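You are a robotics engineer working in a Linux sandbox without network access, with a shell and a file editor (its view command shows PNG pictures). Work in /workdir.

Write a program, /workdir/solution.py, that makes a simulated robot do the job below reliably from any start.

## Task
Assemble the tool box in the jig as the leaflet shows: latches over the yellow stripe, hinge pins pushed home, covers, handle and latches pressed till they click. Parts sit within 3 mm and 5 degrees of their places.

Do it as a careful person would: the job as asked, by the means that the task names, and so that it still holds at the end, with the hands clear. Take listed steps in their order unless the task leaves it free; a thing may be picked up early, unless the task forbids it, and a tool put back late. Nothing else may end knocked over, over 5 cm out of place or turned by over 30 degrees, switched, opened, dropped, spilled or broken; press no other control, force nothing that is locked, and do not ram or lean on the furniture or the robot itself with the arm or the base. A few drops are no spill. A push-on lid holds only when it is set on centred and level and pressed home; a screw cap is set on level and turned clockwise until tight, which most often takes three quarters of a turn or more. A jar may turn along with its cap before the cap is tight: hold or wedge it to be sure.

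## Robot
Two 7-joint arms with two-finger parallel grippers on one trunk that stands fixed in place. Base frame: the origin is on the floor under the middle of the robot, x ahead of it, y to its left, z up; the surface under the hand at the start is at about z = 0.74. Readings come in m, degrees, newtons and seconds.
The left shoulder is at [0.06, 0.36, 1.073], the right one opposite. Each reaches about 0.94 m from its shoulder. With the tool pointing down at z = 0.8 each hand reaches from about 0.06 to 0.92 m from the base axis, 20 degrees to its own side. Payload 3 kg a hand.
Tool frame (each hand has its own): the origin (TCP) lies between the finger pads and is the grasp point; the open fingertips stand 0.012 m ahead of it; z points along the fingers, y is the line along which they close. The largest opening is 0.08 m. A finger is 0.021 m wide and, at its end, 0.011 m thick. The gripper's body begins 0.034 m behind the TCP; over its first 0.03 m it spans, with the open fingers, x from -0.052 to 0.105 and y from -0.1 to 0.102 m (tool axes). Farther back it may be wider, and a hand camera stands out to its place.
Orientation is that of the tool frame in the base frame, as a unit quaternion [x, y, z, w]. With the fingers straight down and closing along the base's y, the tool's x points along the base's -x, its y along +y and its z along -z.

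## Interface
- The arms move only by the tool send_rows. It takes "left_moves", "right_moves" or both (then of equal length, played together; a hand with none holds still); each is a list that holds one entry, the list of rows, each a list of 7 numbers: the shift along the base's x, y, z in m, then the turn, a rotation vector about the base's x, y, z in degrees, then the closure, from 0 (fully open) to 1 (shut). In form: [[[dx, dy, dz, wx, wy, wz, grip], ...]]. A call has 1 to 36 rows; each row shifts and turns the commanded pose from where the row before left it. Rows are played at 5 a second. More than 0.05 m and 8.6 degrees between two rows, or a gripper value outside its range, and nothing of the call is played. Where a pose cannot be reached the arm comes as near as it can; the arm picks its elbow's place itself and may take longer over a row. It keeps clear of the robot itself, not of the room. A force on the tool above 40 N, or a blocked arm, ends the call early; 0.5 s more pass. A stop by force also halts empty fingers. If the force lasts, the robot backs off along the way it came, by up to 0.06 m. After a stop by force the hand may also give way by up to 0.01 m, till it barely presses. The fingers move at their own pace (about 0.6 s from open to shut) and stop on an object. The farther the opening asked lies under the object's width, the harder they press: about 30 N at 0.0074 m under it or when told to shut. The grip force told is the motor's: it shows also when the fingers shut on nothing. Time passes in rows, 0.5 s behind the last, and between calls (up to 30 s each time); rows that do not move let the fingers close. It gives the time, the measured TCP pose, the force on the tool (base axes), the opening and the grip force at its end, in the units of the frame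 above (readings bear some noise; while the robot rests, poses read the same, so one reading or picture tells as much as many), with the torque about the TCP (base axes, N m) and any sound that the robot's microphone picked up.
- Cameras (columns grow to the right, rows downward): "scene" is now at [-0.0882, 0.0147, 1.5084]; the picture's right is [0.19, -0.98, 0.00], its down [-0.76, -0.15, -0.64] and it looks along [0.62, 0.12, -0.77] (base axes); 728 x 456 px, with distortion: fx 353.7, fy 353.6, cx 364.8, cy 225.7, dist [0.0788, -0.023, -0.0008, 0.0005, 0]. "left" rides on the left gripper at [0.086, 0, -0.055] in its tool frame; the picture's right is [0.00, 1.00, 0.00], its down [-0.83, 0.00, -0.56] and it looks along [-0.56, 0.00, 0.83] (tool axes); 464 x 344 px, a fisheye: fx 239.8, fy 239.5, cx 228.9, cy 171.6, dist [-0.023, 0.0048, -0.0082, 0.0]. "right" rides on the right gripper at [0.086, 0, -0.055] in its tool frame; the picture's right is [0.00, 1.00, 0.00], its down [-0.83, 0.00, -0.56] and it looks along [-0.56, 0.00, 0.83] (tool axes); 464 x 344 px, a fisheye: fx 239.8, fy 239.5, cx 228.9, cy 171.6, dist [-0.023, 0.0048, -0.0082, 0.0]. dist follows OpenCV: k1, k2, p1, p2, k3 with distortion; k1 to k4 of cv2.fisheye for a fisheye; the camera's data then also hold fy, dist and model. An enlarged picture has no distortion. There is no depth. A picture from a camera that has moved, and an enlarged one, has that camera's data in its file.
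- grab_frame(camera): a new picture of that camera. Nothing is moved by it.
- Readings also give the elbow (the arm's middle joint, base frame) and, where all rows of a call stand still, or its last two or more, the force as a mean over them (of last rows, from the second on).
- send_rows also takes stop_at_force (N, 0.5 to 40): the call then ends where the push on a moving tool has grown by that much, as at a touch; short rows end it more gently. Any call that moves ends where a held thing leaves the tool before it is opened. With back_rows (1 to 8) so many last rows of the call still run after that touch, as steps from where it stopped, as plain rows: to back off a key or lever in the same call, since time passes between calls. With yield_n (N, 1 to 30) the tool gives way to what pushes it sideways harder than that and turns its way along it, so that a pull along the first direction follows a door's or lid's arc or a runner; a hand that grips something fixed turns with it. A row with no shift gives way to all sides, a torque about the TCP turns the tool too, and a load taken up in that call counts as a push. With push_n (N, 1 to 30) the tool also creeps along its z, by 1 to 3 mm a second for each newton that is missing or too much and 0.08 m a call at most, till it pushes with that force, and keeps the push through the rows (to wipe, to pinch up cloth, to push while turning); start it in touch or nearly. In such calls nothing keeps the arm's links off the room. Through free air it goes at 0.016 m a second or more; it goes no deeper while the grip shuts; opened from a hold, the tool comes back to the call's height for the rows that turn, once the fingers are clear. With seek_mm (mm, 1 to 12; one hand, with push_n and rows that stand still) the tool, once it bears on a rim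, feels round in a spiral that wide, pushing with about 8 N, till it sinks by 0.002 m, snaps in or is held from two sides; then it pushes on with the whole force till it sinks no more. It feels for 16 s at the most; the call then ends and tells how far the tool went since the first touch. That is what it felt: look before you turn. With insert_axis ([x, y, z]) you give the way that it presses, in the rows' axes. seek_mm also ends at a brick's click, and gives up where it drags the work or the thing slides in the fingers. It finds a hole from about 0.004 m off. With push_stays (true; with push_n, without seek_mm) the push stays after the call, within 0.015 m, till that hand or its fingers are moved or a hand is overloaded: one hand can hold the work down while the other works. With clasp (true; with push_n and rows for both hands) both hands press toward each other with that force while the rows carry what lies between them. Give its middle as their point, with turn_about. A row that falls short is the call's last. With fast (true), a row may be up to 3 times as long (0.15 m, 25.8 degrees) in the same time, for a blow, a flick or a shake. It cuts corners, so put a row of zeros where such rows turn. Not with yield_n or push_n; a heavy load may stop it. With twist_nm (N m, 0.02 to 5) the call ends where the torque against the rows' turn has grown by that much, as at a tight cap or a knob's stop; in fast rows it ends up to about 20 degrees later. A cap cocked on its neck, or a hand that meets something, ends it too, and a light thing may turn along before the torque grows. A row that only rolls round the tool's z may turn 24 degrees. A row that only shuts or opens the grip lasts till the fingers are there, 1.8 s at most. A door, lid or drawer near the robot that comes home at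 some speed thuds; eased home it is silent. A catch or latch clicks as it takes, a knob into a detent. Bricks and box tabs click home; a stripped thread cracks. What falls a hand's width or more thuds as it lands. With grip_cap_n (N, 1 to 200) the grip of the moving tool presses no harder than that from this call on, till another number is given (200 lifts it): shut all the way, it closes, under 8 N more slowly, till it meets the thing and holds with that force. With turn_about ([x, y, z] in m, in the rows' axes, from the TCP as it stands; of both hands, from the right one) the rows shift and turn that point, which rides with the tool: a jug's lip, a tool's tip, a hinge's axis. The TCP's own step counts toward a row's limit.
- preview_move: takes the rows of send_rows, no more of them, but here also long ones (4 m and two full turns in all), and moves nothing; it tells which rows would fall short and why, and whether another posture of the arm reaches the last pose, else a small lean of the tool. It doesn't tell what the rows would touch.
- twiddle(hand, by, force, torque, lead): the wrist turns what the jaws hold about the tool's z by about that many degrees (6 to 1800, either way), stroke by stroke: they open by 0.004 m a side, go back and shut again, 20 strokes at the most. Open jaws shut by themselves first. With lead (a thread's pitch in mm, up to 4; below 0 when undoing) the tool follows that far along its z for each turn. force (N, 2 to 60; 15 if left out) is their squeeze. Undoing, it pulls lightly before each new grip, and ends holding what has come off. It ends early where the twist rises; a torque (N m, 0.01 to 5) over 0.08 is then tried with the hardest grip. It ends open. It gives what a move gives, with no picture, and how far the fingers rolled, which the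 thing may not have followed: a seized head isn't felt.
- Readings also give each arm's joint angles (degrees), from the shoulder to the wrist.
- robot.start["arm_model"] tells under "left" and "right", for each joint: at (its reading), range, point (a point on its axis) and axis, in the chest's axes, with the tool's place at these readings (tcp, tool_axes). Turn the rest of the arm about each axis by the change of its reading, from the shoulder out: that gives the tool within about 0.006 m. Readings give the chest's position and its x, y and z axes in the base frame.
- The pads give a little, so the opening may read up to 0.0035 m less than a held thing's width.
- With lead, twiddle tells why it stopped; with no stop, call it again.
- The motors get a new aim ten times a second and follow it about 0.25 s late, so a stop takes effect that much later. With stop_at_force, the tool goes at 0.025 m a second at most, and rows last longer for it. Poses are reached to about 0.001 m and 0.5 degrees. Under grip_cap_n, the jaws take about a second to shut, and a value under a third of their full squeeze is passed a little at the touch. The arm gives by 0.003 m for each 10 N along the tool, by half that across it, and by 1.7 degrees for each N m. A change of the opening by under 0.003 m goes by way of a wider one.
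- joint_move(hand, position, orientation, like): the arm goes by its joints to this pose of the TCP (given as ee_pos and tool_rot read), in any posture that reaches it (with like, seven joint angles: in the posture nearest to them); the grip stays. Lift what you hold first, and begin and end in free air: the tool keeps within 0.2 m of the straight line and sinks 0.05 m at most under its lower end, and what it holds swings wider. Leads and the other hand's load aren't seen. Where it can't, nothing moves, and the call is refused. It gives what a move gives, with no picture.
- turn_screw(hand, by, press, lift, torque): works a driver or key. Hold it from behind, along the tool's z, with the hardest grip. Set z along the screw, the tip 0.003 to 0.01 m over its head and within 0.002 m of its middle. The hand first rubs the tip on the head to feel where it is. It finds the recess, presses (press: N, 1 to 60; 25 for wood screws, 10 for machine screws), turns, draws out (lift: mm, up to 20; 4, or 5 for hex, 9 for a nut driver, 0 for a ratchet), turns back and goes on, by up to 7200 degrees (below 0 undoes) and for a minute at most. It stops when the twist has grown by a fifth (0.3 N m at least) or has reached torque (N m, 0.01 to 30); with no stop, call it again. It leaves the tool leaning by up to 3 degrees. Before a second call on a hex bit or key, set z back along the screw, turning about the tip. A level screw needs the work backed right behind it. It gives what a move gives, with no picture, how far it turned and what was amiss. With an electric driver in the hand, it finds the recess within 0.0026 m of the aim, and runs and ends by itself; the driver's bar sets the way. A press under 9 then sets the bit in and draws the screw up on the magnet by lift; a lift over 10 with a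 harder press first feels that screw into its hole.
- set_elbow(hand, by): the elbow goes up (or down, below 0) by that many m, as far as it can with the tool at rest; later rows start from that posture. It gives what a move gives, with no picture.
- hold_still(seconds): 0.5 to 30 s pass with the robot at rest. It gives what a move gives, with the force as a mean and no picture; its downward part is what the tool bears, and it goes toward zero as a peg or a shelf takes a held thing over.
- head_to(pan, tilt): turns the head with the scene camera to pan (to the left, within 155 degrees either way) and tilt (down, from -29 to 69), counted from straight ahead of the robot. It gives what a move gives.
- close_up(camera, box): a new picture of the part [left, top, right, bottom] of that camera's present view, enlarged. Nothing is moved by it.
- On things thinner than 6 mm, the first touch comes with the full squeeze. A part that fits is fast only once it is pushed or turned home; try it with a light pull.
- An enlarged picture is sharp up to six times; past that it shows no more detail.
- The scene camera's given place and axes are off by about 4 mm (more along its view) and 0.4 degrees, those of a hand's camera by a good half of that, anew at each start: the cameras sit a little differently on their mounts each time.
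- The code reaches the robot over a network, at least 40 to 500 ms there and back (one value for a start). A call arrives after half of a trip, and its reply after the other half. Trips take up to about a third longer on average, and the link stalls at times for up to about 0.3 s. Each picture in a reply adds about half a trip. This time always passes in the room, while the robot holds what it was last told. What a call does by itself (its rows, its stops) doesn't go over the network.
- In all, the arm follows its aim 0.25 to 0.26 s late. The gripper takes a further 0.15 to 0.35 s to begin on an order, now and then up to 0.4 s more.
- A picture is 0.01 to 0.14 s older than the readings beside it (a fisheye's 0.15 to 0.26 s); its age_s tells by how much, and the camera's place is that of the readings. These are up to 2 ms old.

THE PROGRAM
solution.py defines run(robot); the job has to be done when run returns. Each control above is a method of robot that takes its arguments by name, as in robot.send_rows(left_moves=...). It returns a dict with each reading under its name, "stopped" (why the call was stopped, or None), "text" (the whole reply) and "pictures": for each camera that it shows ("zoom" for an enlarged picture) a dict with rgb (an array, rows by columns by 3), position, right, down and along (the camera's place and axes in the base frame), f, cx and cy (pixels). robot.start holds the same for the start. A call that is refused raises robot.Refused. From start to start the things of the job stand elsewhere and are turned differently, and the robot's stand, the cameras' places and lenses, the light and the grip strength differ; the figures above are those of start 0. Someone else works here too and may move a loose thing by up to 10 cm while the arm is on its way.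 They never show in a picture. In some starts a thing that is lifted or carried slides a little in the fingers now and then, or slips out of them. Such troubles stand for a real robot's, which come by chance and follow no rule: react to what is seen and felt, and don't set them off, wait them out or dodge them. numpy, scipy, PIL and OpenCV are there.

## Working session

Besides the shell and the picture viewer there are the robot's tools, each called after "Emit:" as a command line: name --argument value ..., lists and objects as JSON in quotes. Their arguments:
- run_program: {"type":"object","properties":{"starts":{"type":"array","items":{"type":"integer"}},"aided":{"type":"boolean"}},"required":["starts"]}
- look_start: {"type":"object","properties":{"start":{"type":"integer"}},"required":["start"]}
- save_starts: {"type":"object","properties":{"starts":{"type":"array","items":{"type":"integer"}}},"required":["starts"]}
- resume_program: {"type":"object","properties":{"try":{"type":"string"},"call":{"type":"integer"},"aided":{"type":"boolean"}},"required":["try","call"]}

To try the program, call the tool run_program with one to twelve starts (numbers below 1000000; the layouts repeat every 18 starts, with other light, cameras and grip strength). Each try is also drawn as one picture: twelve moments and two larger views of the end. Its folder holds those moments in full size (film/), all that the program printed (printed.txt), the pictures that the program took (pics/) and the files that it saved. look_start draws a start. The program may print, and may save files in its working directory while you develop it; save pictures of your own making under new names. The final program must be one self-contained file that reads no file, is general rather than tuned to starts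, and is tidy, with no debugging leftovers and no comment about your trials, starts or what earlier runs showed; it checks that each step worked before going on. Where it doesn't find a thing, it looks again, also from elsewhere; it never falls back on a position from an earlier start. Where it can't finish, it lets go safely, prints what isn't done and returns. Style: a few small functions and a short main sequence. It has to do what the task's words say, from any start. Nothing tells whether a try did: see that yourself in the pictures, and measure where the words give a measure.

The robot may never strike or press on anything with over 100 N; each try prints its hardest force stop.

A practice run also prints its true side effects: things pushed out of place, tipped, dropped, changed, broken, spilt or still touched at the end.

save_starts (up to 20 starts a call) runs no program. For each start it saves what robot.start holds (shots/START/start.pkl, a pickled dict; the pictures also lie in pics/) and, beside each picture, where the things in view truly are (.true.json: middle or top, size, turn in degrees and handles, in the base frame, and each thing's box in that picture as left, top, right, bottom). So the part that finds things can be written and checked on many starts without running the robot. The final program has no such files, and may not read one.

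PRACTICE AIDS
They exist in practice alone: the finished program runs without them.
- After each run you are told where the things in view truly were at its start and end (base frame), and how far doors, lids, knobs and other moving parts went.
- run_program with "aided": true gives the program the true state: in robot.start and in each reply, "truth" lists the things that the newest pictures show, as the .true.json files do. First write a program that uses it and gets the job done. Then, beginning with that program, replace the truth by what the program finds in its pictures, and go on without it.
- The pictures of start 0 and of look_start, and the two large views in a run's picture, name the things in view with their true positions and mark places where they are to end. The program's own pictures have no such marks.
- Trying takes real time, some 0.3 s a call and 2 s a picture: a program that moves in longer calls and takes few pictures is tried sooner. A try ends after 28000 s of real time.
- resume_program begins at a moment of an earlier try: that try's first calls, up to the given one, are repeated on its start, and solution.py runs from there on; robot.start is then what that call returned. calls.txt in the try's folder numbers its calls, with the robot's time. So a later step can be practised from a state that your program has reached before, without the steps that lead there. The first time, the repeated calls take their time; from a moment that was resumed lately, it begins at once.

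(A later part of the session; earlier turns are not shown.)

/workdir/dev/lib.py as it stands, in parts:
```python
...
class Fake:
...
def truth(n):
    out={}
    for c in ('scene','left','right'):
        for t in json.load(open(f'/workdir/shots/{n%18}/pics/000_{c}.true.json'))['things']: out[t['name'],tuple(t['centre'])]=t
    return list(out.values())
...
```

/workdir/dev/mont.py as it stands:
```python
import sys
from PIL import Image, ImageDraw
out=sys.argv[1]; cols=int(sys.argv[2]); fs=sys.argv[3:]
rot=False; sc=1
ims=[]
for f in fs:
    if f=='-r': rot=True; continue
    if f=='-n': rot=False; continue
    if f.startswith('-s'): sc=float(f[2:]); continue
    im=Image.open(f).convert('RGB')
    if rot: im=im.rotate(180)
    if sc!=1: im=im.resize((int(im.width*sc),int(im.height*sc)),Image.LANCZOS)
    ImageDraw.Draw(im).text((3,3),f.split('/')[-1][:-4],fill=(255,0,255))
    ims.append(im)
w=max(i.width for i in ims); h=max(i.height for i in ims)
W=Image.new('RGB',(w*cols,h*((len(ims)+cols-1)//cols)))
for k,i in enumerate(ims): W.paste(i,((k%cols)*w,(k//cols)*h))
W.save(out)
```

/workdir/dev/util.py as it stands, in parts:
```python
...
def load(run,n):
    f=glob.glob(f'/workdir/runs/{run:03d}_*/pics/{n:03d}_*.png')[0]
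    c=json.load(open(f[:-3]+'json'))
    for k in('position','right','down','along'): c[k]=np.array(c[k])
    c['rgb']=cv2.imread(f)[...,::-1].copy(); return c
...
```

```bash
cd /workdir; cat src/c_fit.py src/d_motion.py
```

```text
# ---------------------------------------------------------------- fitting models to pictures

HUES = {"red": (2, 10), "orange": (20, 9), "yellow": (48, 19), "lime": (79, 11), "green": (100, 11), "blue": (221, 20)}


def ramp(values, none, full):
    return np.clip((values - none) / (full - none), 0, 1)


class View:
    """An enlarged picture with its camera's pose; for a hand's camera also the tool's pose and the opening."""

    def __init__(self, picture, pose, tool=None, opening=None):
        self.pose, self.tool, self.opening = pose, tool, opening
        self.f, self.centre = picture["f"], np.array([picture["cx"], picture["cy"]])
        self.rgb = cv2.GaussianBlur(np.asarray(picture["rgb"], np.float32), (0, 0), 0.6)
        self.size = np.array(self.rgb.shape[1::-1])
        self.maps = {}

    def pixels(self, points):
        local = place_of(inv(self.pose), points)
        return self.centre + self.f * local[..., :2] / np.maximum(local[..., 2:], 1.0)

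    def ground(self, pixel, z):
        """The point at height z that is seen at this pixel."""
        ray = self.pose[:3, :3] @ np.r_[(np.asarray(pixel) - self.centre) / self.f, 1]
        return self.pose[:3, 3] + ray * (z - self.pose[2, 3]) / min(ray[2], -1e-3)

    def likeness(self, colour):
        """For each pixel, how much it looks like that colour, from 0 to 1."""
        if colour not in self.maps:
            hue, saturation, value = cv2.split(cv2.cvtColor(self.rgb / 255, cv2.COLOR_RGB2HSV))
            plain = ramp(saturation, 0.5, 0.35)
            table = np.percentile(value, 70)
            if colour == "dark":
                like = plain * ramp(value, 0.7 * table, 0.5 * table)
            elif colour == "pale":
                like = plain * ramp(value, 0.75 * table + 0.25, 0.5 * table + 0.5)
            elif colour == "grey":
                around = cv2.medianBlur(np.uint8(255 * value), 71) / 255
                like = ramp(np.abs(value - around) / table, 0.03, 0.1) * ramp(value, 0.3 * table, 0.5 * table)
            else:
                middle, spread = HUES[colour]
                like = ramp(np.abs(wrap(hue - middle)), 1.5 * spread, 0.5 * spread)
                like *= ramp(saturation, 0.2, 0.45) * ramp(value, 0.08, 0.18)
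            self.maps[colour] = like.astype(np.float32)
        return self.maps[colour]


def hand_in(view):
    """The fingers that hide a part of a hand camera's view."""
    return [] if view.tool is None else [(hand_model(round(view.opening)), view.tool)]


def sample(image, pixels):
    pixels = pixels.astype(np.float32)
    return cv2.remap(image, pixels[..., 0], pixels[..., 1], cv2.INTER_LINEAR, borderMode=cv2.BORDER_REPLICATE)


class Edges:
    """A model's edges as they should appear in a view, and the picture's contrast across each of them."""

    def __init__(self, view, model, pose, others, reach):
        eye = place_of(inv(pose), view.pose[:3, 3])
        chosen, kind = model.seen_from(eye)
        local, out, _ = model.edge_points(eye, chosen)
        points = place_of(pose, local)
        pixels = view.pixels(points)
        along = view.pixels(place_of(pose, local + model.marks[chosen, 3:6])) - pixels
        outward = view.pixels(place_of(pose, local + out)) - pixels
        keep = ((pixels > 3) & (pixels < view.size - 4)).all(1)
        keep &= np.linalg.norm(along, axis=1) > 0.25 * np.linalg.norm(outward, axis=1)
        for other, at in others:
            back = inv(at) @ pose
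            sight, aside = unit(eye - model.middle), place_of(inv(back), other.middle) - model.middle
            for side in (-1, 1) if np.linalg.norm(np.cross(sight, aside)) < model.radius + other.radius else ():
                near = place_of(back, local + side * out + 2.5 * unit(eye - local))
                keep &= ~other.crossed(near, place_of(back, eye))
        self.view, self.chosen, self.kind = view, chosen[keep], kind[keep]
        self.points, self.pixels, along = points[keep], pixels[keep], unit(along[keep])
        self.normals = np.c_[along[:, 1], -along[:, 0]]
        self.normals *= np.sign(np.sum(self.normals * outward[keep], 1))[:, None]
        self.weights = np.array([0.15, 0.3, 1.0])[self.kind]
        self.scale = view.f / np.linalg.norm(eye - model.middle)
        self.half = int(np.clip(reach * self.scale, 5, 90))
        self.contrast = self.read_contrast(model.colour, along) if keep.any() else np.zeros((0, 2 * self.half + 1))

    def read_contrast(self, colour, along):
        steps = np.arange(-self.half - 3, self.half + 4)[None, :, None]
        lines = self.pixels[:, None] + steps * self.normals[:, None]
        rgb = np.mean([sample(self.view.rgb, lines + k * along[:, None]) for k in (-1.5, 0, 1.5)], 0)
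        jump = np.linalg.norm(rgb[:, 4:-2] - rgb[:, 2:-4], axis=2) / np.sqrt(rgb[:, 3:-3].mean(2) / 128 + 0.1)
        contrast = jump / (jump + 30)
        if colour:
            like = sample(self.view.likeness(colour), lines)
            drop = np.clip(2 * (like[:, :-6] - like[:, 6:]), -0.5, 1)
            contrast *= np.where(self.kind[:, None] == 2, 0.45 + 0.55 * drop, 1)
        return contrast

    def slopes(self, frame):
        """How many pixels each edge moves for a unit nudge of the model in this frame."""
        moves = [frame @ nudge(0.1 * axis) @ inv(frame) for axis in np.eye(6)]
        return np.stack([self.moved(place_of(move, self.points)) / 0.1 for move in moves], 1)

    def moved(self, points):
        return np.sum((self.view.pixels(points) - self.pixels) * self.normals, 1)

    def peaks(self, blur):
        """For each edge the offset of the contrast peak nearest to it, and that peak's height."""
        c, offsets = self.contrast, np.arange(1 - self.half, self.half)
        tops = np.where((c[:, 1:-1] >= c[:, :-2]) & (c[:, 1:-1] > c[:, 2:]), c[:, 1:-1], 0)
        best = np.argmax(tops ** 2 * np.exp(-0.5 * (offsets / blur) ** 2), 1)
        left, top, right = (c[np.arange(len(c)), best + k] for k in range(3))
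        fine = np.clip(0.5 * (left - right) / np.minimum(left - 2 * top + right, -1e-6), -0.5, 0.5)
        return offsets[best] + fine, tops[np.arange(len(c)), best]

    def trust(self, blur):
        """The peaks' offsets, and their weights for a least-squares step."""
        offsets, heights = self.peaks(blur)
        return offsets, self.weights * np.clip(heights / 0.3, 0, 1) ** 2 / (1 + (2 * offsets / blur) ** 2) ** 2

    def matched(self):
        offsets, heights = self.peaks(2.0)
        return (np.abs(offsets) < max(1.3, 0.5 * self.scale)) & (heights > 0.14)


def best_nudge(edge_sets, frame, spread):
    """Searches the nudges within the spread for the one that lays the edges on most contrast."""
    rng = np.random.default_rng(0)
    slopes = [e.slopes(frame) for e in edge_sets]
    tries = rng.normal(size=(2500, 6)) * spread
    for narrow in (0.3, 0.15, 0.07, 0.03):
        score = -0.002 * np.sum((tries / spread) ** 2, 1)
        for e, slope in zip(edge_sets, slopes):
            blur = max(0.8, 0.5 * narrow * np.median(np.linalg.norm(slope * spread, axis=1)))
            soft = cv2.dilate(e.contrast, np.ones((1, 2 * int(blur) + 1), np.uint8))
            soft = cv2.GaussianBlur(soft, (0, 1), blur)
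            columns = np.clip(np.rint(slope @ tries.T).astype(int) + e.half, 0, 2 * e.half)
            score += e.weights @ np.take_along_axis(soft, columns, 1) / e.weights.sum()
        best = tries[np.argsort(-score)[:20]]
        tries = np.vstack([best, np.repeat(best, 40, 0) + rng.normal(size=(800, 6)) * spread * narrow])
    return best[0]


Fit = namedtuple("Fit", "pose outline inner")


def fit(model, pose, views, spread, others=(), frame=None):
    """Fits a model that lies within about the spread (along and about the frame's axes) of this pose.

    Gives the pose, and the shares of the outline and of the inner edges that the pictures show there."""
    spread = np.maximum(spread, 1e-3)
    frame = pose @ shift(*model.middle) if frame is None else frame
    total, reach = np.zeros(6), 2.5 * (spread[:3].max() + np.radians(spread[3:].max()) * model.radius)

    def edges_at(reach):
        at = frame @ nudge(total) @ inv(frame) @ pose
        found = [Edges(v, model, at, [*others, *hand_in(v)], reach) for v in views]
        return at, [e for e in found if len(e.kind) >= 6]

    for narrow in (1.0, 0.35):
        at, edge_sets = edges_at(reach * narrow)
        if edge_sets and reach * narrow > 1.5:
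            total += best_nudge(edge_sets, frame @ shift(*total[:3]), spread * narrow)
    for blur in (3.0, 2.0, 1.5, 1.5):
        at, edge_sets = edges_at(2.0)
        normal, pull = np.diag(spread ** -2.0), -total / spread ** 2
        for e in edge_sets:
            slope, (offsets, weights) = e.slopes(frame @ shift(*total[:3])), e.trust(blur * max(1, e.scale / 4))
            weights = weights / max(1, (e.scale / 3) ** 2)
            normal, pull = normal + slope.T @ (slope * weights[:, None]), pull + slope.T @ (offsets * weights)
        total += np.linalg.solve(normal, pull)
    at, edge_sets = edges_at(2.0)
    return Fit(at, *(np.concatenate([e.matched()[(e.kind == 2) == outer] for e in edge_sets] + [np.zeros(4)]).mean()
                     for outer in (True, False)))


# ---------------------------------------------------------------- arms

DOWN = turn(y=180)
UPPER_ARM, FOREARM, WRIST_TO_TCP, WRIST_OFFSET = 326.6, 392.8, 207.0, 88.0


def tool_pose(position, spin=0.0, lean=(0.0, 0.0)):
    """The tool points down with its camera toward the robot, is spun about z and then leant about x and y."""
    return shift(*position) @ turn(*lean) @ turn(z=spin) @ DOWN


def spin_and_lean(tool):
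    axis = np.cross((0, 0, -1), tool[:3, 2])
    lean = unit(axis)[:2] * np.degrees(np.arctan2(np.linalg.norm(axis), -tool[2, 2]))
    return yaw_of(turn(*-lean) @ tool @ DOWN), lean


def camera_pose(picture):
    pose = shift(*1000 * np.asarray(picture["position"]))
    pose[:3, :3] = Rotation.from_matrix(np.c_[picture["right"], picture["down"], picture["along"]]).as_matrix()
    return pose


def box_round(lens, camera, points, least):
    """The box of a camera's picture that holds these points."""
    local = place_of(inv(camera), points)
    spread = np.linalg.norm(local[:, :2], axis=1, keepdims=True) + 1e-9
    angle = np.minimum(np.arctan2(spread, local[:, 2:]), 1.2)
    fisheye = lens.get("model") == "fisheye"
    pixels = (lens["cx"], lens["cy"]) + lens["f"] * local[:, :2] / spread * (angle if fisheye else np.tan(angle))
    size = np.array(np.shape(lens["rgb"])[1::-1])
    low, high = np.clip(pixels.min(0), 0, size), np.clip(pixels.max(0), 0, size)
    half = np.maximum((high - low) / 2 + 4, least / 2)
    middle = np.clip((low + high) / 2, np.minimum(half, size / 2), size - np.minimum(half, size / 2))
    return [int(v) for v in np.r_[np.maximum(middle - half, 0), np.minimum(middle + half, size)]]


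class Arm:
    """One arm with its hand and camera. Every move starts from the measured pose."""

    def __init__(self, robot, name):
        self.robot, self.name, self.reply = robot, name, robot.start
        self.shoulder = 1000 * (np.array(robot.start["chest position"]) + robot.start["arm_model"][name]["point"][0])
        self.side = np.sign(self.shoulder[1])
        self.lens = robot.start["pictures"][name]
        self.mount = inv(self.tool) @ camera_pose(self.lens)
        self.asked = self.opening
        self.home = tool_pose((380, self.side * 540, 1130), self.side * 20)

    @property
    def tool(self):
        pose = shift(*1000 * np.array(self.reply[self.name + "_ee_pos"]))
        pose[:3, :3] = Rotation.from_quat(self.reply[self.name + "_tool_rot"]).as_matrix()
        return pose

    @property
    def opening(self):
        return 1000 * self.reply[self.name + "_width"]

    @property
    def force(self):
        return np.array(self.reply[self.name + "_force"])

    def posture(self, tool):
        """With the elbow up: the wrist's distance from the shoulder, its bend, and its roll from mid range."""
        along, pivot = tool[:3, 2], tool[:3, 3] - WRIST_TO_TCP * tool[:3, 2] - self.shoulder
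        forearm = unit(pivot * (1, 1, 0))
        for _ in range(4):
            offset = unit(forearm - along * (forearm @ along))
            wrist = pivot - WRIST_OFFSET * offset
            stretch = np.linalg.norm(wrist)
            dip = np.arccos(np.clip((stretch ** 2 + FOREARM ** 2 - UPPER_ARM ** 2) / (2 * stretch * FOREARM), -1, 1))
            slope = np.arcsin(wrist[2] / stretch) - dip - np.radians(12)
            forearm = unit(wrist * (1, 1, 0)) * np.cos(slope) + (0, 0, np.sin(slope))
        roll = np.degrees(np.arctan2(-offset @ tool[:3, 1], -offset @ tool[:3, 0]))
        return stretch, np.degrees(np.arccos(forearm @ along)), wrap(roll + 45 * self.side)

    def path(self, start, goal, step=45.0):
        """Poses along the straight line; the wrist rolls the way that keeps it within its range."""
        (spin, lean), (last_spin, last_lean) = spin_and_lean(start), spin_and_lean(goal)
        headings = [np.degrees(np.arctan2(*(pose[:3, 3] - self.shoulder)[1::-1])) for pose in (start, goal)]
        expected = self.posture(goal)[2] - self.posture(start)[2] + headings[1] - headings[0]
        roll = expected + wrap(last_spin - spin - expected)
        count = int(max(np.linalg.norm(goal[:3, 3] - start[:3, 3]) / step,
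                        np.hypot(roll, np.linalg.norm(last_lean - lean)) / 7.0)) + 1
        return [tool_pose(start[:3, 3] + k * (goal[:3, 3] - start[:3, 3]), spin + k * roll,
                          lean + k * (last_lean - lean)) for k in np.arange(1, count + 1) / count]

    def rows(self, poses):
        poses, closure = [self.tool, *poses], float(np.clip(1 - self.asked / 80, 0, 1))
        steps = np.diff(np.round([pose[:3, 3] for pose in poses], 1), axis=0) / 1000
        return [[*map(float, step), *map(float, six_of(after @ inv(before))[3:]), closure]
                for step, before, after in zip(steps, poses, poses[1:])]

    def play(self, rows, **options):
        """Plays rows; false if a force stopped them."""
        for first in range(0, len(rows), 36):
            self.reply = self.robot.send_rows(**{self.name + "_moves": [rows[first:first + 36]]}, **options)
            if self.reply["stopped"]:
                return False
        return True

    def go(self, *goals, step=45.0, **options):
        poses = [self.tool]
        for goal in goals:
            poses += self.path(poses[-1], goal, step)
        return self.play(self.rows(poses[1:]), **options)

    def grip(self, opening):
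        self.asked = opening
        self.play(self.rows([self.tool]))

    def look(self, points):
        """An enlarged picture of these points, taken at rest."""
        camera = self.tool @ self.mount
        picture = self.robot.close_up(camera=self.name, box=box_round(self.lens, camera, points, 80))
        return View(picture["pictures"]["zoom"], camera, self.tool, self.opening)
```

```bash
cd /workdir; cat src/e_find.py; cat dev/lib.py dev/build.py dev/x_common.py dev/x_collect.py; cat /tmp/t.py
```

```text
# ---------------------------------------------------------------- finding things

ON_TABLE = (3, 3, 0.3, 0.2, 0.2, 4)


def silhouette(view, placed, corner=(0, 0), size=None):
    """The pixels that these models, each at its pose, cover in a window of the view."""
    mask = np.zeros((view.size if size is None else size)[::-1], np.uint8)
    for model, pose in placed:
        for solid in model.solids:
            pixels = np.clip(view.pixels(place_of(pose, solid.corners)) - corner, -4000, 4000)
            cv2.fillConvexPoly(mask, cv2.convexHull(np.rint(4 * pixels).astype(np.int32)), 1, shift=2)
    return mask


def grown(mask, by):
    return cv2.dilate(mask, cv2.getStructuringElement(cv2.MORPH_ELLIPSE, (2 * by + 1, 2 * by + 1)))


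def upright_frame(model, pose):
    """A frame along the base's axes in the middle of the model."""
    return shift(*place_of(pose, model.middle))


class Evidence:
    """Where a view shows a model's colour that no known thing explains."""

    def __init__(self, view, model, known):
        self.view, self.model = view, model
        like = view.likeness(model.colour)
        own = grown(silhouette(view, [(m, p) for m, p in known if model.colour in (m.colour, "grey")]), 2)
        hidden = silhouette(view, [(m, p) for m, p in known + hand_in(view) if m not in (PLATE, STRIPE)])
        self.free = like * (1 - own)
        self.inside = np.where(hidden | own, self.free, 2 * like - 1)

    def spots(self, count, height, allowed):
        """Points at that height where most of the colour lies together."""
        distance = np.linalg.norm(self.view.ground(self.view.size / 2, height) - self.view.pose[:3, 3])
        radius = max(2, int(0.6 * np.median(self.model.half) * self.view.f / distance))
        dense = cv2.blur(cv2.blur(self.free, (radius + 1,) * 2), (radius + 1,) * 2)
        spots = []
        while len(spots) < count and dense.max() > 0.1:
            at = cv2.minMaxLoc(dense)[3]
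            cv2.circle(dense, at, 3 * radius, 0, -1)
            spots += [spot for spot in [self.view.ground(at, height)] if allowed(spot)]
        return spots

    def slide(self, pose, reach):
        """Slides the silhouette over the picture by up to reach; gives the best score and the pose for it."""
        view = self.view
        pixels, middle = view.pixels(place_of(pose, self.model.corners)), place_of(pose, self.model.middle)
        reach = int(reach * view.f / np.linalg.norm(middle - view.pose[:3, 3]))
        corner = np.floor(pixels.min(0)).astype(int) - 5
        size = np.minimum(np.ceil(pixels.max(0)).astype(int) + 6 - corner, view.size)
        mask = silhouette(view, [(self.model, pose)], corner, size)
        move = np.float32([[1, 0, reach - corner[0]], [0, 1, reach - corner[1]]])
        scores = sum(cv2.matchTemplate(cv2.warpAffine(image, move, size + 2 * reach), np.float32(shape), cv2.TM_CCORR)
                     for image, shape in ((self.inside, mask), (-self.free, grown(mask, 4) - grown(mask, 1))))
        _, best, _, at = cv2.minMaxLoc(scores)
        there = view.ground(view.pixels(middle) + at - reach, middle[2])
        return best / max(mask.sum(), 1), shift(*there - middle) @ pose

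    def guesses(self, rests, count, allowed):
        """Scores and poses, the best first, for the model resting in one of these ways."""
        found = []
        for spot in self.spots(count, place_of(rests[0], self.model.middle)[2], allowed):
            for rest in rests:
                middle = place_of(rest, self.model.middle)
                there = self.view.ground(self.view.pixels(spot), middle[2])
                found.append(self.slide(shift(*there - middle) @ rest, 0.6 * self.model.radius))
        return sorted((g for g in found if allowed(place_of(g[1], self.model.middle))), key=lambda g: -g[0])


def resting(model, rotations, span=360, height=TABLE_Z):
    """The model on the table in each of these ways, at every tenth degree of that span."""
    poses = [shift(z=height - place_of(rotation, model.corners)[:, 2].min()) @ rotation for rotation in rotations]
    return [turn(z=yaw) @ pose for pose in poses for yaw in range(0, span, 10)]


def find_jig(view):
    """The jig's rough pose: a long, narrow yellow patch with the red blocks beside it."""
    blocks, found = Evidence(view, JIG, []), [(0.0, None)]
    for contour in cv2.findContours(np.uint8(view.likeness("yellow") > 0.4), cv2.RETR_LIST, cv2.CHAIN_APPROX_NONE)[0]:
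        points = np.float32([view.ground(pixel, TABLE_Z + 12)[:2] for pixel in contour[:, 0]])
        middle, (length, width), angle = cv2.minAreaRect(points)
        if 50 < max(length, width) < 230 and min(length, width) < 30:
            for yaw, off in product((0, 180), (-4, 0, 4)):
                pose = shift(*middle, TABLE_Z + 12) @ turn(z=angle + 90 * (width > length) + yaw + off)
                found.append(blocks.slide(pose @ shift(y=-STRIPE.middle[1]), 80))
    return max(found, key=lambda guess: guess[0])[1]


def sharpest(views, model, pose):
    """The view that shows the model there largest, of those that show it whole."""
    def worth(view):
        pixels = view.pixels(place_of(pose, model.points))
        return np.mean(((pixels > 0) & (pixels < view.size)).all(1)) ** 4 * view.f
    return max(views, key=worth)


def find(model, rests, views, known, allowed):
    """The best pose for the model in the first view, checked by its edges; None if it isn't there."""
    guesses, tried, best = Evidence(views[0], model, known).guesses(rests, 8, allowed), [], (0.6, None)
    for score, pose in guesses:
        gaps = [apart(pose, other, model.middle) for other in tried]
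        if len(tried) < 6 and score > max(0, guesses[0][0] - 0.3) and all(far > 20 or angle > 35 for far, angle in gaps):
            tried.append(pose)
            view = sharpest(views, model, pose)
            found = fit(model, pose, [view], ON_TABLE, known, upright_frame(model, pose))
            best = max(best, (found.outline + found.inner + 0.3 * score, found.pose), key=lambda pair: pair[0])
    return best[1]
import os; os.environ['OPENBLAS_NUM_THREADS']='1'
import glob as _g, pickle, json, time, sys
for _f in sorted(_g.glob('/workdir/src/*.py')): exec(compile(open(_f).read(),_f,'exec'))
np.set_printoptions(precision=2,suppress=True,linewidth=200)
class Fake:
    def __init__(s,n): s.start=pickle.load(open(f'/workdir/shots/{n}/start.pkl','rb'))
def pic(f):
    c=json.load(open(f[:-3]+'json')); c['rgb']=cv2.imread(f)[...,::-1].copy(); return c
def zooms(d): return [pic(f) for f in sorted(_g.glob(f'/workdir/runs/{d}/pics/*zoom.png'))]
def truth(n):
    out={}
    for c in ('scene','left','right'):
        for t in json.load(open(f'/workdir/shots/{n%18}/pics/000_{c}.true.json'))['things']: out[t['name'],tuple(t['centre'])]=t
    return list(out.values())
def draw(v,items,others=(),im=None):
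    im=np.clip(v.rgb,0,255).astype('u1').copy() if im is None else im
    for m,T in items:
        e=Edges(v,m,T,[o for o in others if o[1] is not T]+list(hand_in(v)),2)
        if not len(e.kind): continue
        for p,k,o in zip(e.pixels,e.kind,e.matched()):
            cv2.circle(im,tuple(np.rint(p*16).astype(int)),12,((0,255,255) if k==2 else (0,0,255)) if o else (255,0,255),-1,cv2.LINE_AA,4)
    return im
def save(ims,cols,f='/workdir/pics/m.png',rot=False):
    ims=[i[::-1,::-1] if rot else i for i in ims]
    while len(ims)%cols: ims.append(ims[0]*0)
    cv2.imwrite(f,np.vstack([np.hstack(ims[i:i+cols]) for i in range(0,len(ims),cols)])[...,::-1])
if 'hand_in' not in globals():
    def hand_in(v): return []
"""build.py [extra files]: concatenates src/*.py (+ extras) into solution.py"""
import glob,sys
fs=sorted(glob.glob('/workdir/src/*.py'))+sys.argv[1:]
open('/workdir/solution.py','w').write(''.join(open(f).read() for f in fs))


import time, pickle
np.set_printoptions(precision=2, suppress=True, linewidth=200)
def log(*a):
    print(*a, file=open('log.txt', 'a'))

def run(robot):
    t0=time.time()
    arms=[Arm(robot,h) for h in('left','right')]
    rows={a.name+'_moves':a.rows(a.path(a.tool,a.home)) for a in arms}
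    n=max(map(len,rows.values()))
    r=robot.send_rows(**{k:[v+[[0,0,0,0,0,0,0]]*(n-len(v))] for k,v in rows.items()})
    for a in arms: a.reply=r; log(a.name,six_of(inv(a.home)@a.tool),r['stopped'],a.posture(a.tool),r[a.name+'_joint angles'])
    lens=robot.start['pictures']['scene']; cam=camera_pose(lens)
    out=[]
    def shot(tag,pts):
        box=box_round(lens,cam,np.array(pts,float),100)
        p=robot.close_up(camera='scene',box=box)['pictures']['zoom']
        log(tag,box,p['f'],p['cx'],p['cy'],p['rgb'].shape)
        return p
    def rect(x0,x1,y0,y1): return [(x,y,z) for x in(x0,x1) for y in(y0,y1) for z in(740,800)]
    p=shot('all',rect(300,1080,-720,720))
    v=View(p,cam)
    shot('left',rect(300,1050,150,720)); shot('mid',rect(300,900,-300,300)); shot('right',rect(300,1050,-720,-150))
    shot('leaflet',[(x,y,z) for x in(780,1000) for y in(-300,300) for z in(740,1000)])
    log('real',time.time()-t0)
exec(open('/workdir/dev/lib.py').read())
J={0:(615,100),1:(765,100),2:(615,0),3:(715,0),4:(615,-50),5:(665,0),6:(665,-50),7:(615,50),8:(765,0)}
I=[np.eye(4)]
ims=[]
_fit=fit; L=[]
def fit(*a,**k):
    r=_fit(*a,**k); L.append(r); return r
for s in range(9):
    z=zooms(f'009_start{s}'); V=[View(p,camera_pose(p)) for p in z][:4]; v=V[0]
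    t=time.time()
    jig=find_jig(v)
    jig=fit(JIG,jig,[V[2]],ON_TABLE,frame=upright_frame(JIG,jig)).pose
    fix=shift(*J[s],752)@turn(z=-90)@inv(jig)
    for w in V: w.pose=fix@w.pose
    jig=fix@jig
    known=[(JIG,jig),(PLATE,jig),(STRIPE,jig)]
    def allowed(p):
        q=place_of(inv(jig),p); return abs(q[0])<620 and -310<q[1]<300
    T=truth(s); line=''
    al=[shift(z=740)@turn(z=yaw_of(jig))]
    for name,m,rests,n in (('leaf',LEAFLET,[shift(z=2)@al[0]],1),('body',BODY,resting(BODY,I),1),('lid',LID,resting(LID,I),1),('cup',CUPS['yellow'],resting(CUPS['yellow'],I,180),2),('cup',CUPS['red'],resting(CUPS['red'],I,180),2),
          ('cover',COVER,resting(COVER,I,180),2),('holder',HOLDER,resting(HOLDER,I,180),2),('div',DIVIDER,resting(DIVIDER,I,180,744),2),('rack',RACK,al,1),('pblock',PIN_BLOCK,al,1),
          ('handle',HANDLE,resting(HANDLE,I,180),1),('rail',RAIL,al,1),('latch',LATCH,resting(LATCH,[turn(x=90)]),2)):
        for k in range(n):
            L.clear()
            p=find(m,rests,V,known,allowed)
            if p is None: line+=f' {name} NONE'; continue
            known.append((m,p)); c=place_of(p,m.middle)
            sc=sorted((r.outline+r.inner for r in L if apart(r.pose,p,m.middle)[1]>20 or apart(r.pose,p,m.middle)[0]>10),reverse=True)+[0]
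            r=[r for r in L if r.pose is p][0]
            tt=[x for x in T if name in x['name'].split()[-1]]
            if tt:
                x=min(tt,key=lambda x:np.linalg.norm(np.array(x['centre'][:2])*1000-c[:2])); e='%d,%d'%(np.linalg.norm(np.array(x['centre'][:2])*1000-c[:2]),wrap((yaw_of(p)-x['yaw'])*(1 if name in('body','lid','latch') else 2)))
            else: e='%d,%d'%tuple(p[:2,3]-J[s])
            line+=' %s[%s]%.1f+%.1f/%.1f'%(name[:4],e,r.outline,r.inner,sc[0])
    print(s,round(time.time()-t),line)
    ims.append(draw(v,known,known)[0:330])
save([i[:,40:690] for i in ims],3)
```

View /workdir/start0/pics/000_scene.png

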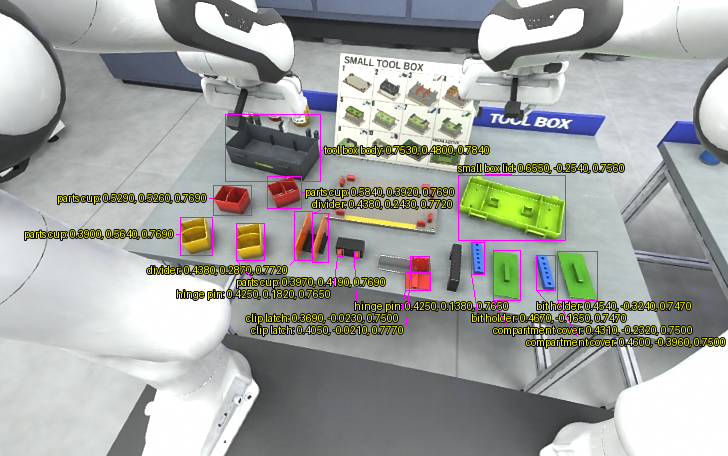

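```bash
cd /workdir; ls runs/009_start3 runs/009_start3/pics; cat runs/009_start3/log.txt; python dev/mont.py pics/m.png 2 runs/009_start3/pics/*zoom.png; python -c "
import json
for t in json.load(open('shots/3/pics/000_scene.true.json'))['things']: print({k:v for k,v in t.items() if k!='box'})
"
```

```text
runs/009_start3:
calls.txt
film
film.png
log.txt
pics
printed.txt
solution.py

runs/009_start3/pics:
000_left.json
000_left.png
000_right.json
000_right.png
000_scene.json
000_scene.png
002_zoom.json
002_zoom.png
003_zoom.json
003_zoom.png
004_zoom.json
004_zoom.png
006_zoom.json
006_zoom.png
007_zoom.json
007_zoom.png
left [ 0.69  0.15  0.2   0.25 -0.07  0.19] None (np.float64(383.6154476344186), np.float64(71.69128336039846), np.float64(35.21050267252906)) [-13.7, -35.7, -13.3, 143.0, -7.8, 72.1, -2.3]
right [-0.32  0.86  0.4   0.13  0.09  0.04] None (np.float64(384.4639965519543), np.float64(71.71936681516351), np.float64(-35.94675195574243)) [-4.0, -37.1, -20.9, 142.6, -13.1, 73.2, 2.9]
all [88, 133, 639, 312] 410.8 365.9 230.9 (453, 728, 3)
left [88, 137, 334, 312] 773.8 748.6 229.5 (453, 728, 3)
mid [247, 157, 481, 312] 872.4 366.4 201.0 (453, 728, 3)
right [393, 137, 639, 312] 773.8 -13.5 229.5 (453, 728, 3)
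leaflet [267, 97, 460, 197] 1128.9 368.8 522.1 (453, 728, 3)
real 15.258140087127686
{'name': 'tool box body', 'centre': [0.747, 0.329, 0.784], 'size': [0.26, 0.157, 0.089], 'yaw': -88.0, 'tilt': 0, 'foot_top_z': [0.74, 0.829]}
{'name': 'small box lid', 'centre': [0.927, -0.348, 0.756], 'size': [0.26, 0.16, 0.032], 'yaw': 137.0, 'tilt': 0, 'foot_top_z': [0.74, 0.772]}
{'name': 'divider', 'centre': [0.538, 0.187, 0.772], 'size': [0.003, 0.123, 0.056], 'yaw': -90.0, 'tilt': 0, 'foot_top_z': [0.744, 0.8]}
{'name': 'divider', 'centre': [0.538, 0.143, 0.772], 'size': [0.003, 0.123, 0.056], 'yaw': -90.0, 'tilt': 0, 'foot_top_z': [0.744, 0.8]}
{'name': 'parts cup', 'centre': [0.493, 0.503, 0.769], 'size': [0.076, 0.06, 0.058], 'yaw': -119.0, 'tilt': 0, 'foot_top_z': [0.74, 0.798]}
{'name': 'parts cup', 'centre': [0.498, 0.264, 0.769], 'size': [0.076, 0.06, 0.058], 'yaw': 16.0, 'tilt': 0, 'foot_top_z': [0.74, 0.798]}
{'name': 'parts cup', 'centre': [0.594, 0.446, 0.769], 'size': [0.076, 0.06, 0.058], 'yaw': 2.0, 'tilt': 0, 'foot_top_z': [0.74, 0.798]}
{'name': 'parts cup', 'centre': [0.612, 0.3, 0.769], 'size': [0.076, 0.06, 0.058], 'yaw': -99.0, 'tilt': 0, 'foot_top_z': [0.74, 0.798]}
{'name': 'hinge pin', 'centre': [0.525, 0.082, 0.765], 'size': [0.011, 0.011, 0.052], 'yaw': -90.0, 'tilt': 90, 'foot_top_z': [0.76, 0.771]}
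{'name': 'bit holder', 'centre': [0.598, 0.057, 0.747], 'size': [0.022, 0.092, 0.014], 'yaw': -2.0, 'tilt': 0, 'foot_top_z': [0.74, 0.754]}
{'name': 'hinge pin', 'centre': [0.525, 0.038, 0.765], 'size': [0.011, 0.011, 0.052], 'yaw': -90.0, 'tilt': 90, 'foot_top_z': [0.76, 0.771]}
{'name': 'bit holder', 'centre': [0.623, -0.217, 0.747], 'size': [0.022, 0.092, 0.014], 'yaw': 28.0, 'tilt': 0, 'foot_top_z': [0.74, 0.754]}
{'name': 'compartment cover', 'centre': [0.582, -0.345, 0.75], 'size': [0.059, 0.129, 0.021], 'yaw': -89.0, 'tilt': 0, 'foot_top_z': [0.74, 0.761]}
{'name': 'clip latch', 'centre': [0.578, -0.05, 0.747], 'size': [0.04, 0.014, 0.06], 'yaw': -123.0, 'tilt': 90, 'foot_top_z': [0.74, 0.754]}
{'name': 'compartment cover', 'centre': [0.542, -0.526, 0.75], 'size': [0.059, 0.129, 0.021], 'yaw': -11.0, 'tilt': 0, 'foot_top_z': [0.74, 0.761]}
{'name': 'clip latch', 'centre': [0.573, -0.133, 0.747], 'size': [0.04, 0.014, 0.06], 'yaw': 90.0, 'tilt': 90, 'foot_top_z': [0.74, 0.754]}
```

View /workdir/pics/m.png

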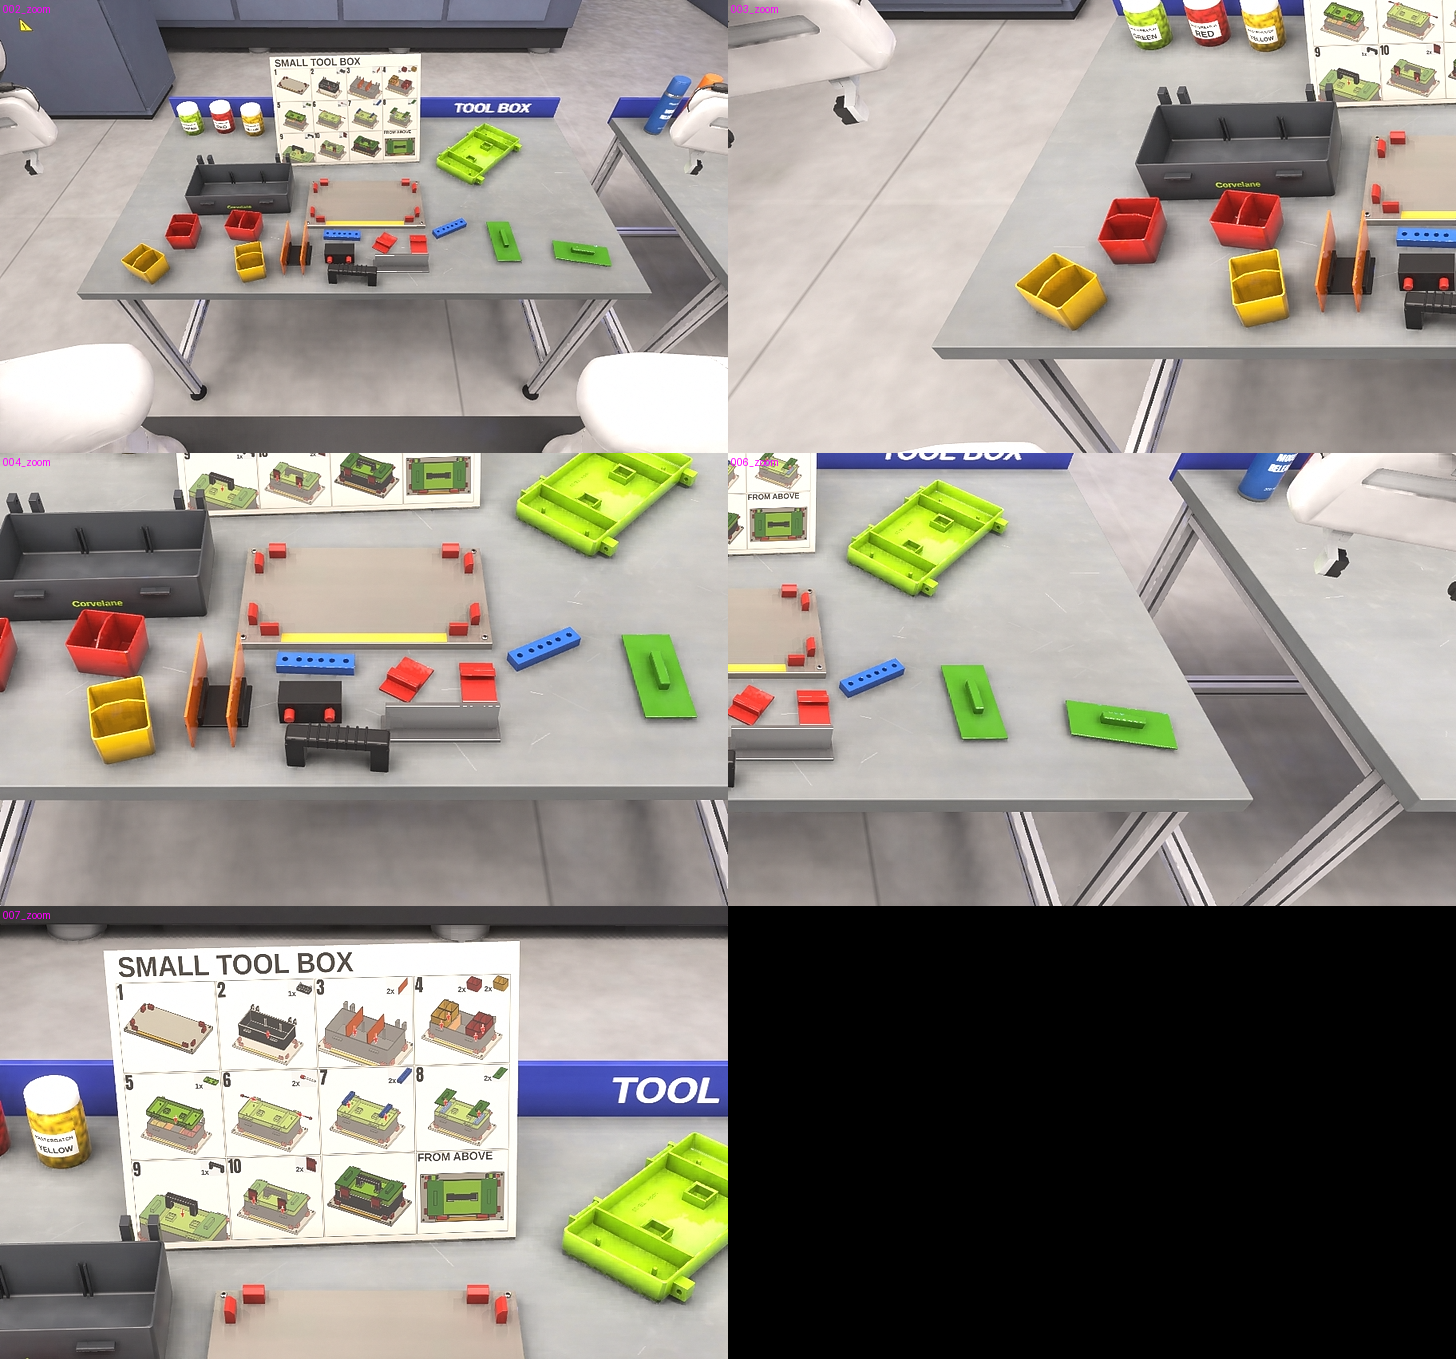

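```bash
cd /workdir; python - <<'E'
import json,pickle
exec(open('dev/lib.py').read())
for n in range(18):
    T=truth(n); 
    d=[t for t in T if t['name']=='divider']
    if not d: print(n,'nodiv'); continue
    p=[t for t in T if t['name']=='hinge pin']
    jx=round(d[0]['centre'][0]*1000+177); jy=round(np.mean([t['centre'][1] for t in d])*1000-165)
    s=f'{n} jig {jx},{jy} '
    for nm in ('tool box body','small box lid','carry handle','handle','clip latch'):
        for t in T:
            if t['name']==nm or (nm=='handle' and 'handle' in t['name'] and t['name']!='carry handle'): s+=f"| {nm.split()[-1]} {t['centre'][0]*1000-jx:.0f},{t['centre'][1]*1000-jy:.0f} y{t['yaw']:.0f}"+(f" t{t['tilt']} z{t['foot_top_z']}" if nm=='clip latch' and (t['tilt']!=90 or t['foot_top_z'][1]>.755) else '')
    print(s, len(T))
print({t['name'] for n in range(18) for t in truth(n)})
s=Fake(0).start; print(s.keys())
E
```

```text
0 jig 615,100 | body 138,380 y-99| lid 40,-354 y-103| latch -246,-123 y-176 t90 z[0.74, 0.759]| latch -210,-121 y-90 t1 z[0.747, 0.807] 16
1 jig 765,100 | body 126,381 y36| lid 76,-414 y-116| latch -123,236 y88| latch -246,-161 y160 t88 z[0.74, 0.76] 16
2 jig 615,0 | body 77,390 y-122| lid 79,-417 y-135| latch -116,104 y166| latch -242,-134 y-175 t91 z[0.74, 0.76] 16
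3 jig 715,0 | body 32,329 y-88| lid 212,-348 y137| latch -137,-50 y-123| latch -142,-133 y90 16
4 jig 615,-50 | body 41,346 y87| lid 45,-349 y-102| latch -178,-56 y-9 t89 z[0.74, 0.76]| latch -284,-103 y-150 16
5 jig 665,0 | body 95,347 y169| lid 40,-356 y92| latch -135,29 y3| latch -255,-220 y-5 16
6 jig 665,-50 | body 44,318 y-105| lid 96,-437 y-111| latch -139,-112 y-174| latch -101,29 y-112 t103 z[0.74, 0.771] 16
7 jig 615,50 | body 53,406 y-79| lid 75,-393 y169| latch 68,-231 y-30| latch -242,-61 y165 t88 z[0.74, 0.76] 16
8 jig 765,0 | body 43,328 y-76| lid 23,-432 y79| latch -23,-163 y-28 t105 z[0.74, 0.774]| latch -169,-122 y-23 t88 z[0.74, 0.759] 16
9 jig 715,100 | body 72,396 y68| lid 3,-321 y-90| latch -198,-187 y-6| latch -241,-96 y-12 t92 z[0.74, 0.76] 16
10 jig 765,-100 | body 37,358 y-95| lid 7,-320 y-91| latch -17,-166 y-89 t90 z[0.74, 0.77]| latch -252,43 y-36 16
11 jig 615,100 | body 77,437 y98| lid 124,-379 y-12| latch -147,-116 y38| latch -273,-41 y-83 16
12 jig 615,50 | body 100,368 y138| lid -2,-309 y-89| latch -236,-316 y93| latch -263,62 y-87 16
13 jig 715,50 | body 64,340 y-89| lid 100,-289 y-3| latch -281,-50 y85| latch -83,-194 y171 16
14 jig 715,-50 | body 14,353 y-89| lid 104,-348 y-83| latch 109,-32 y45 t99 z[0.74, 0.769]| latch 93,-115 y103 t87 z[0.749, 0.767] 16
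15 jig 665,-50 | body 59,310 y-85| lid -1,-323 y-94| latch -126,39 y5| latch -260,-9 y104 t85 z[0.739, 0.759] 16
16 jig 715,-100 | body 100,386 y69| lid 26,-378 y179| latch -9,-200 y-88| latch -265,81 y-101 16
17 jig 665,-50 | body 140,383 y-177| lid 50,-402 y-81| latch 115,-161 y29 t96 z[0.74, 0.767]| latch -105,-250 y-125 16
{'small box lid', 'bit holder', 'clip latch', 'hinge pin', 'tool box body', 'compartment cover', 'divider', 'parts cup'}
dict_keys(['stopped', 'text', 't', 'left_ee_pos', 'left_tool_rot', 'left_force', 'left_torque', 'left_width', 'left_grasp_force', 'left_joint angles', 'left_elbow', 'right_ee_pos', 'right_tool_rot', 'right_force', 'right_torque', 'right_width', 'right_grasp_force', 'right_joint angles', 'right_elbow', 'chest position', 'chest axes', 'head pan, tilt', 'pictures', 'arm_model'])
```

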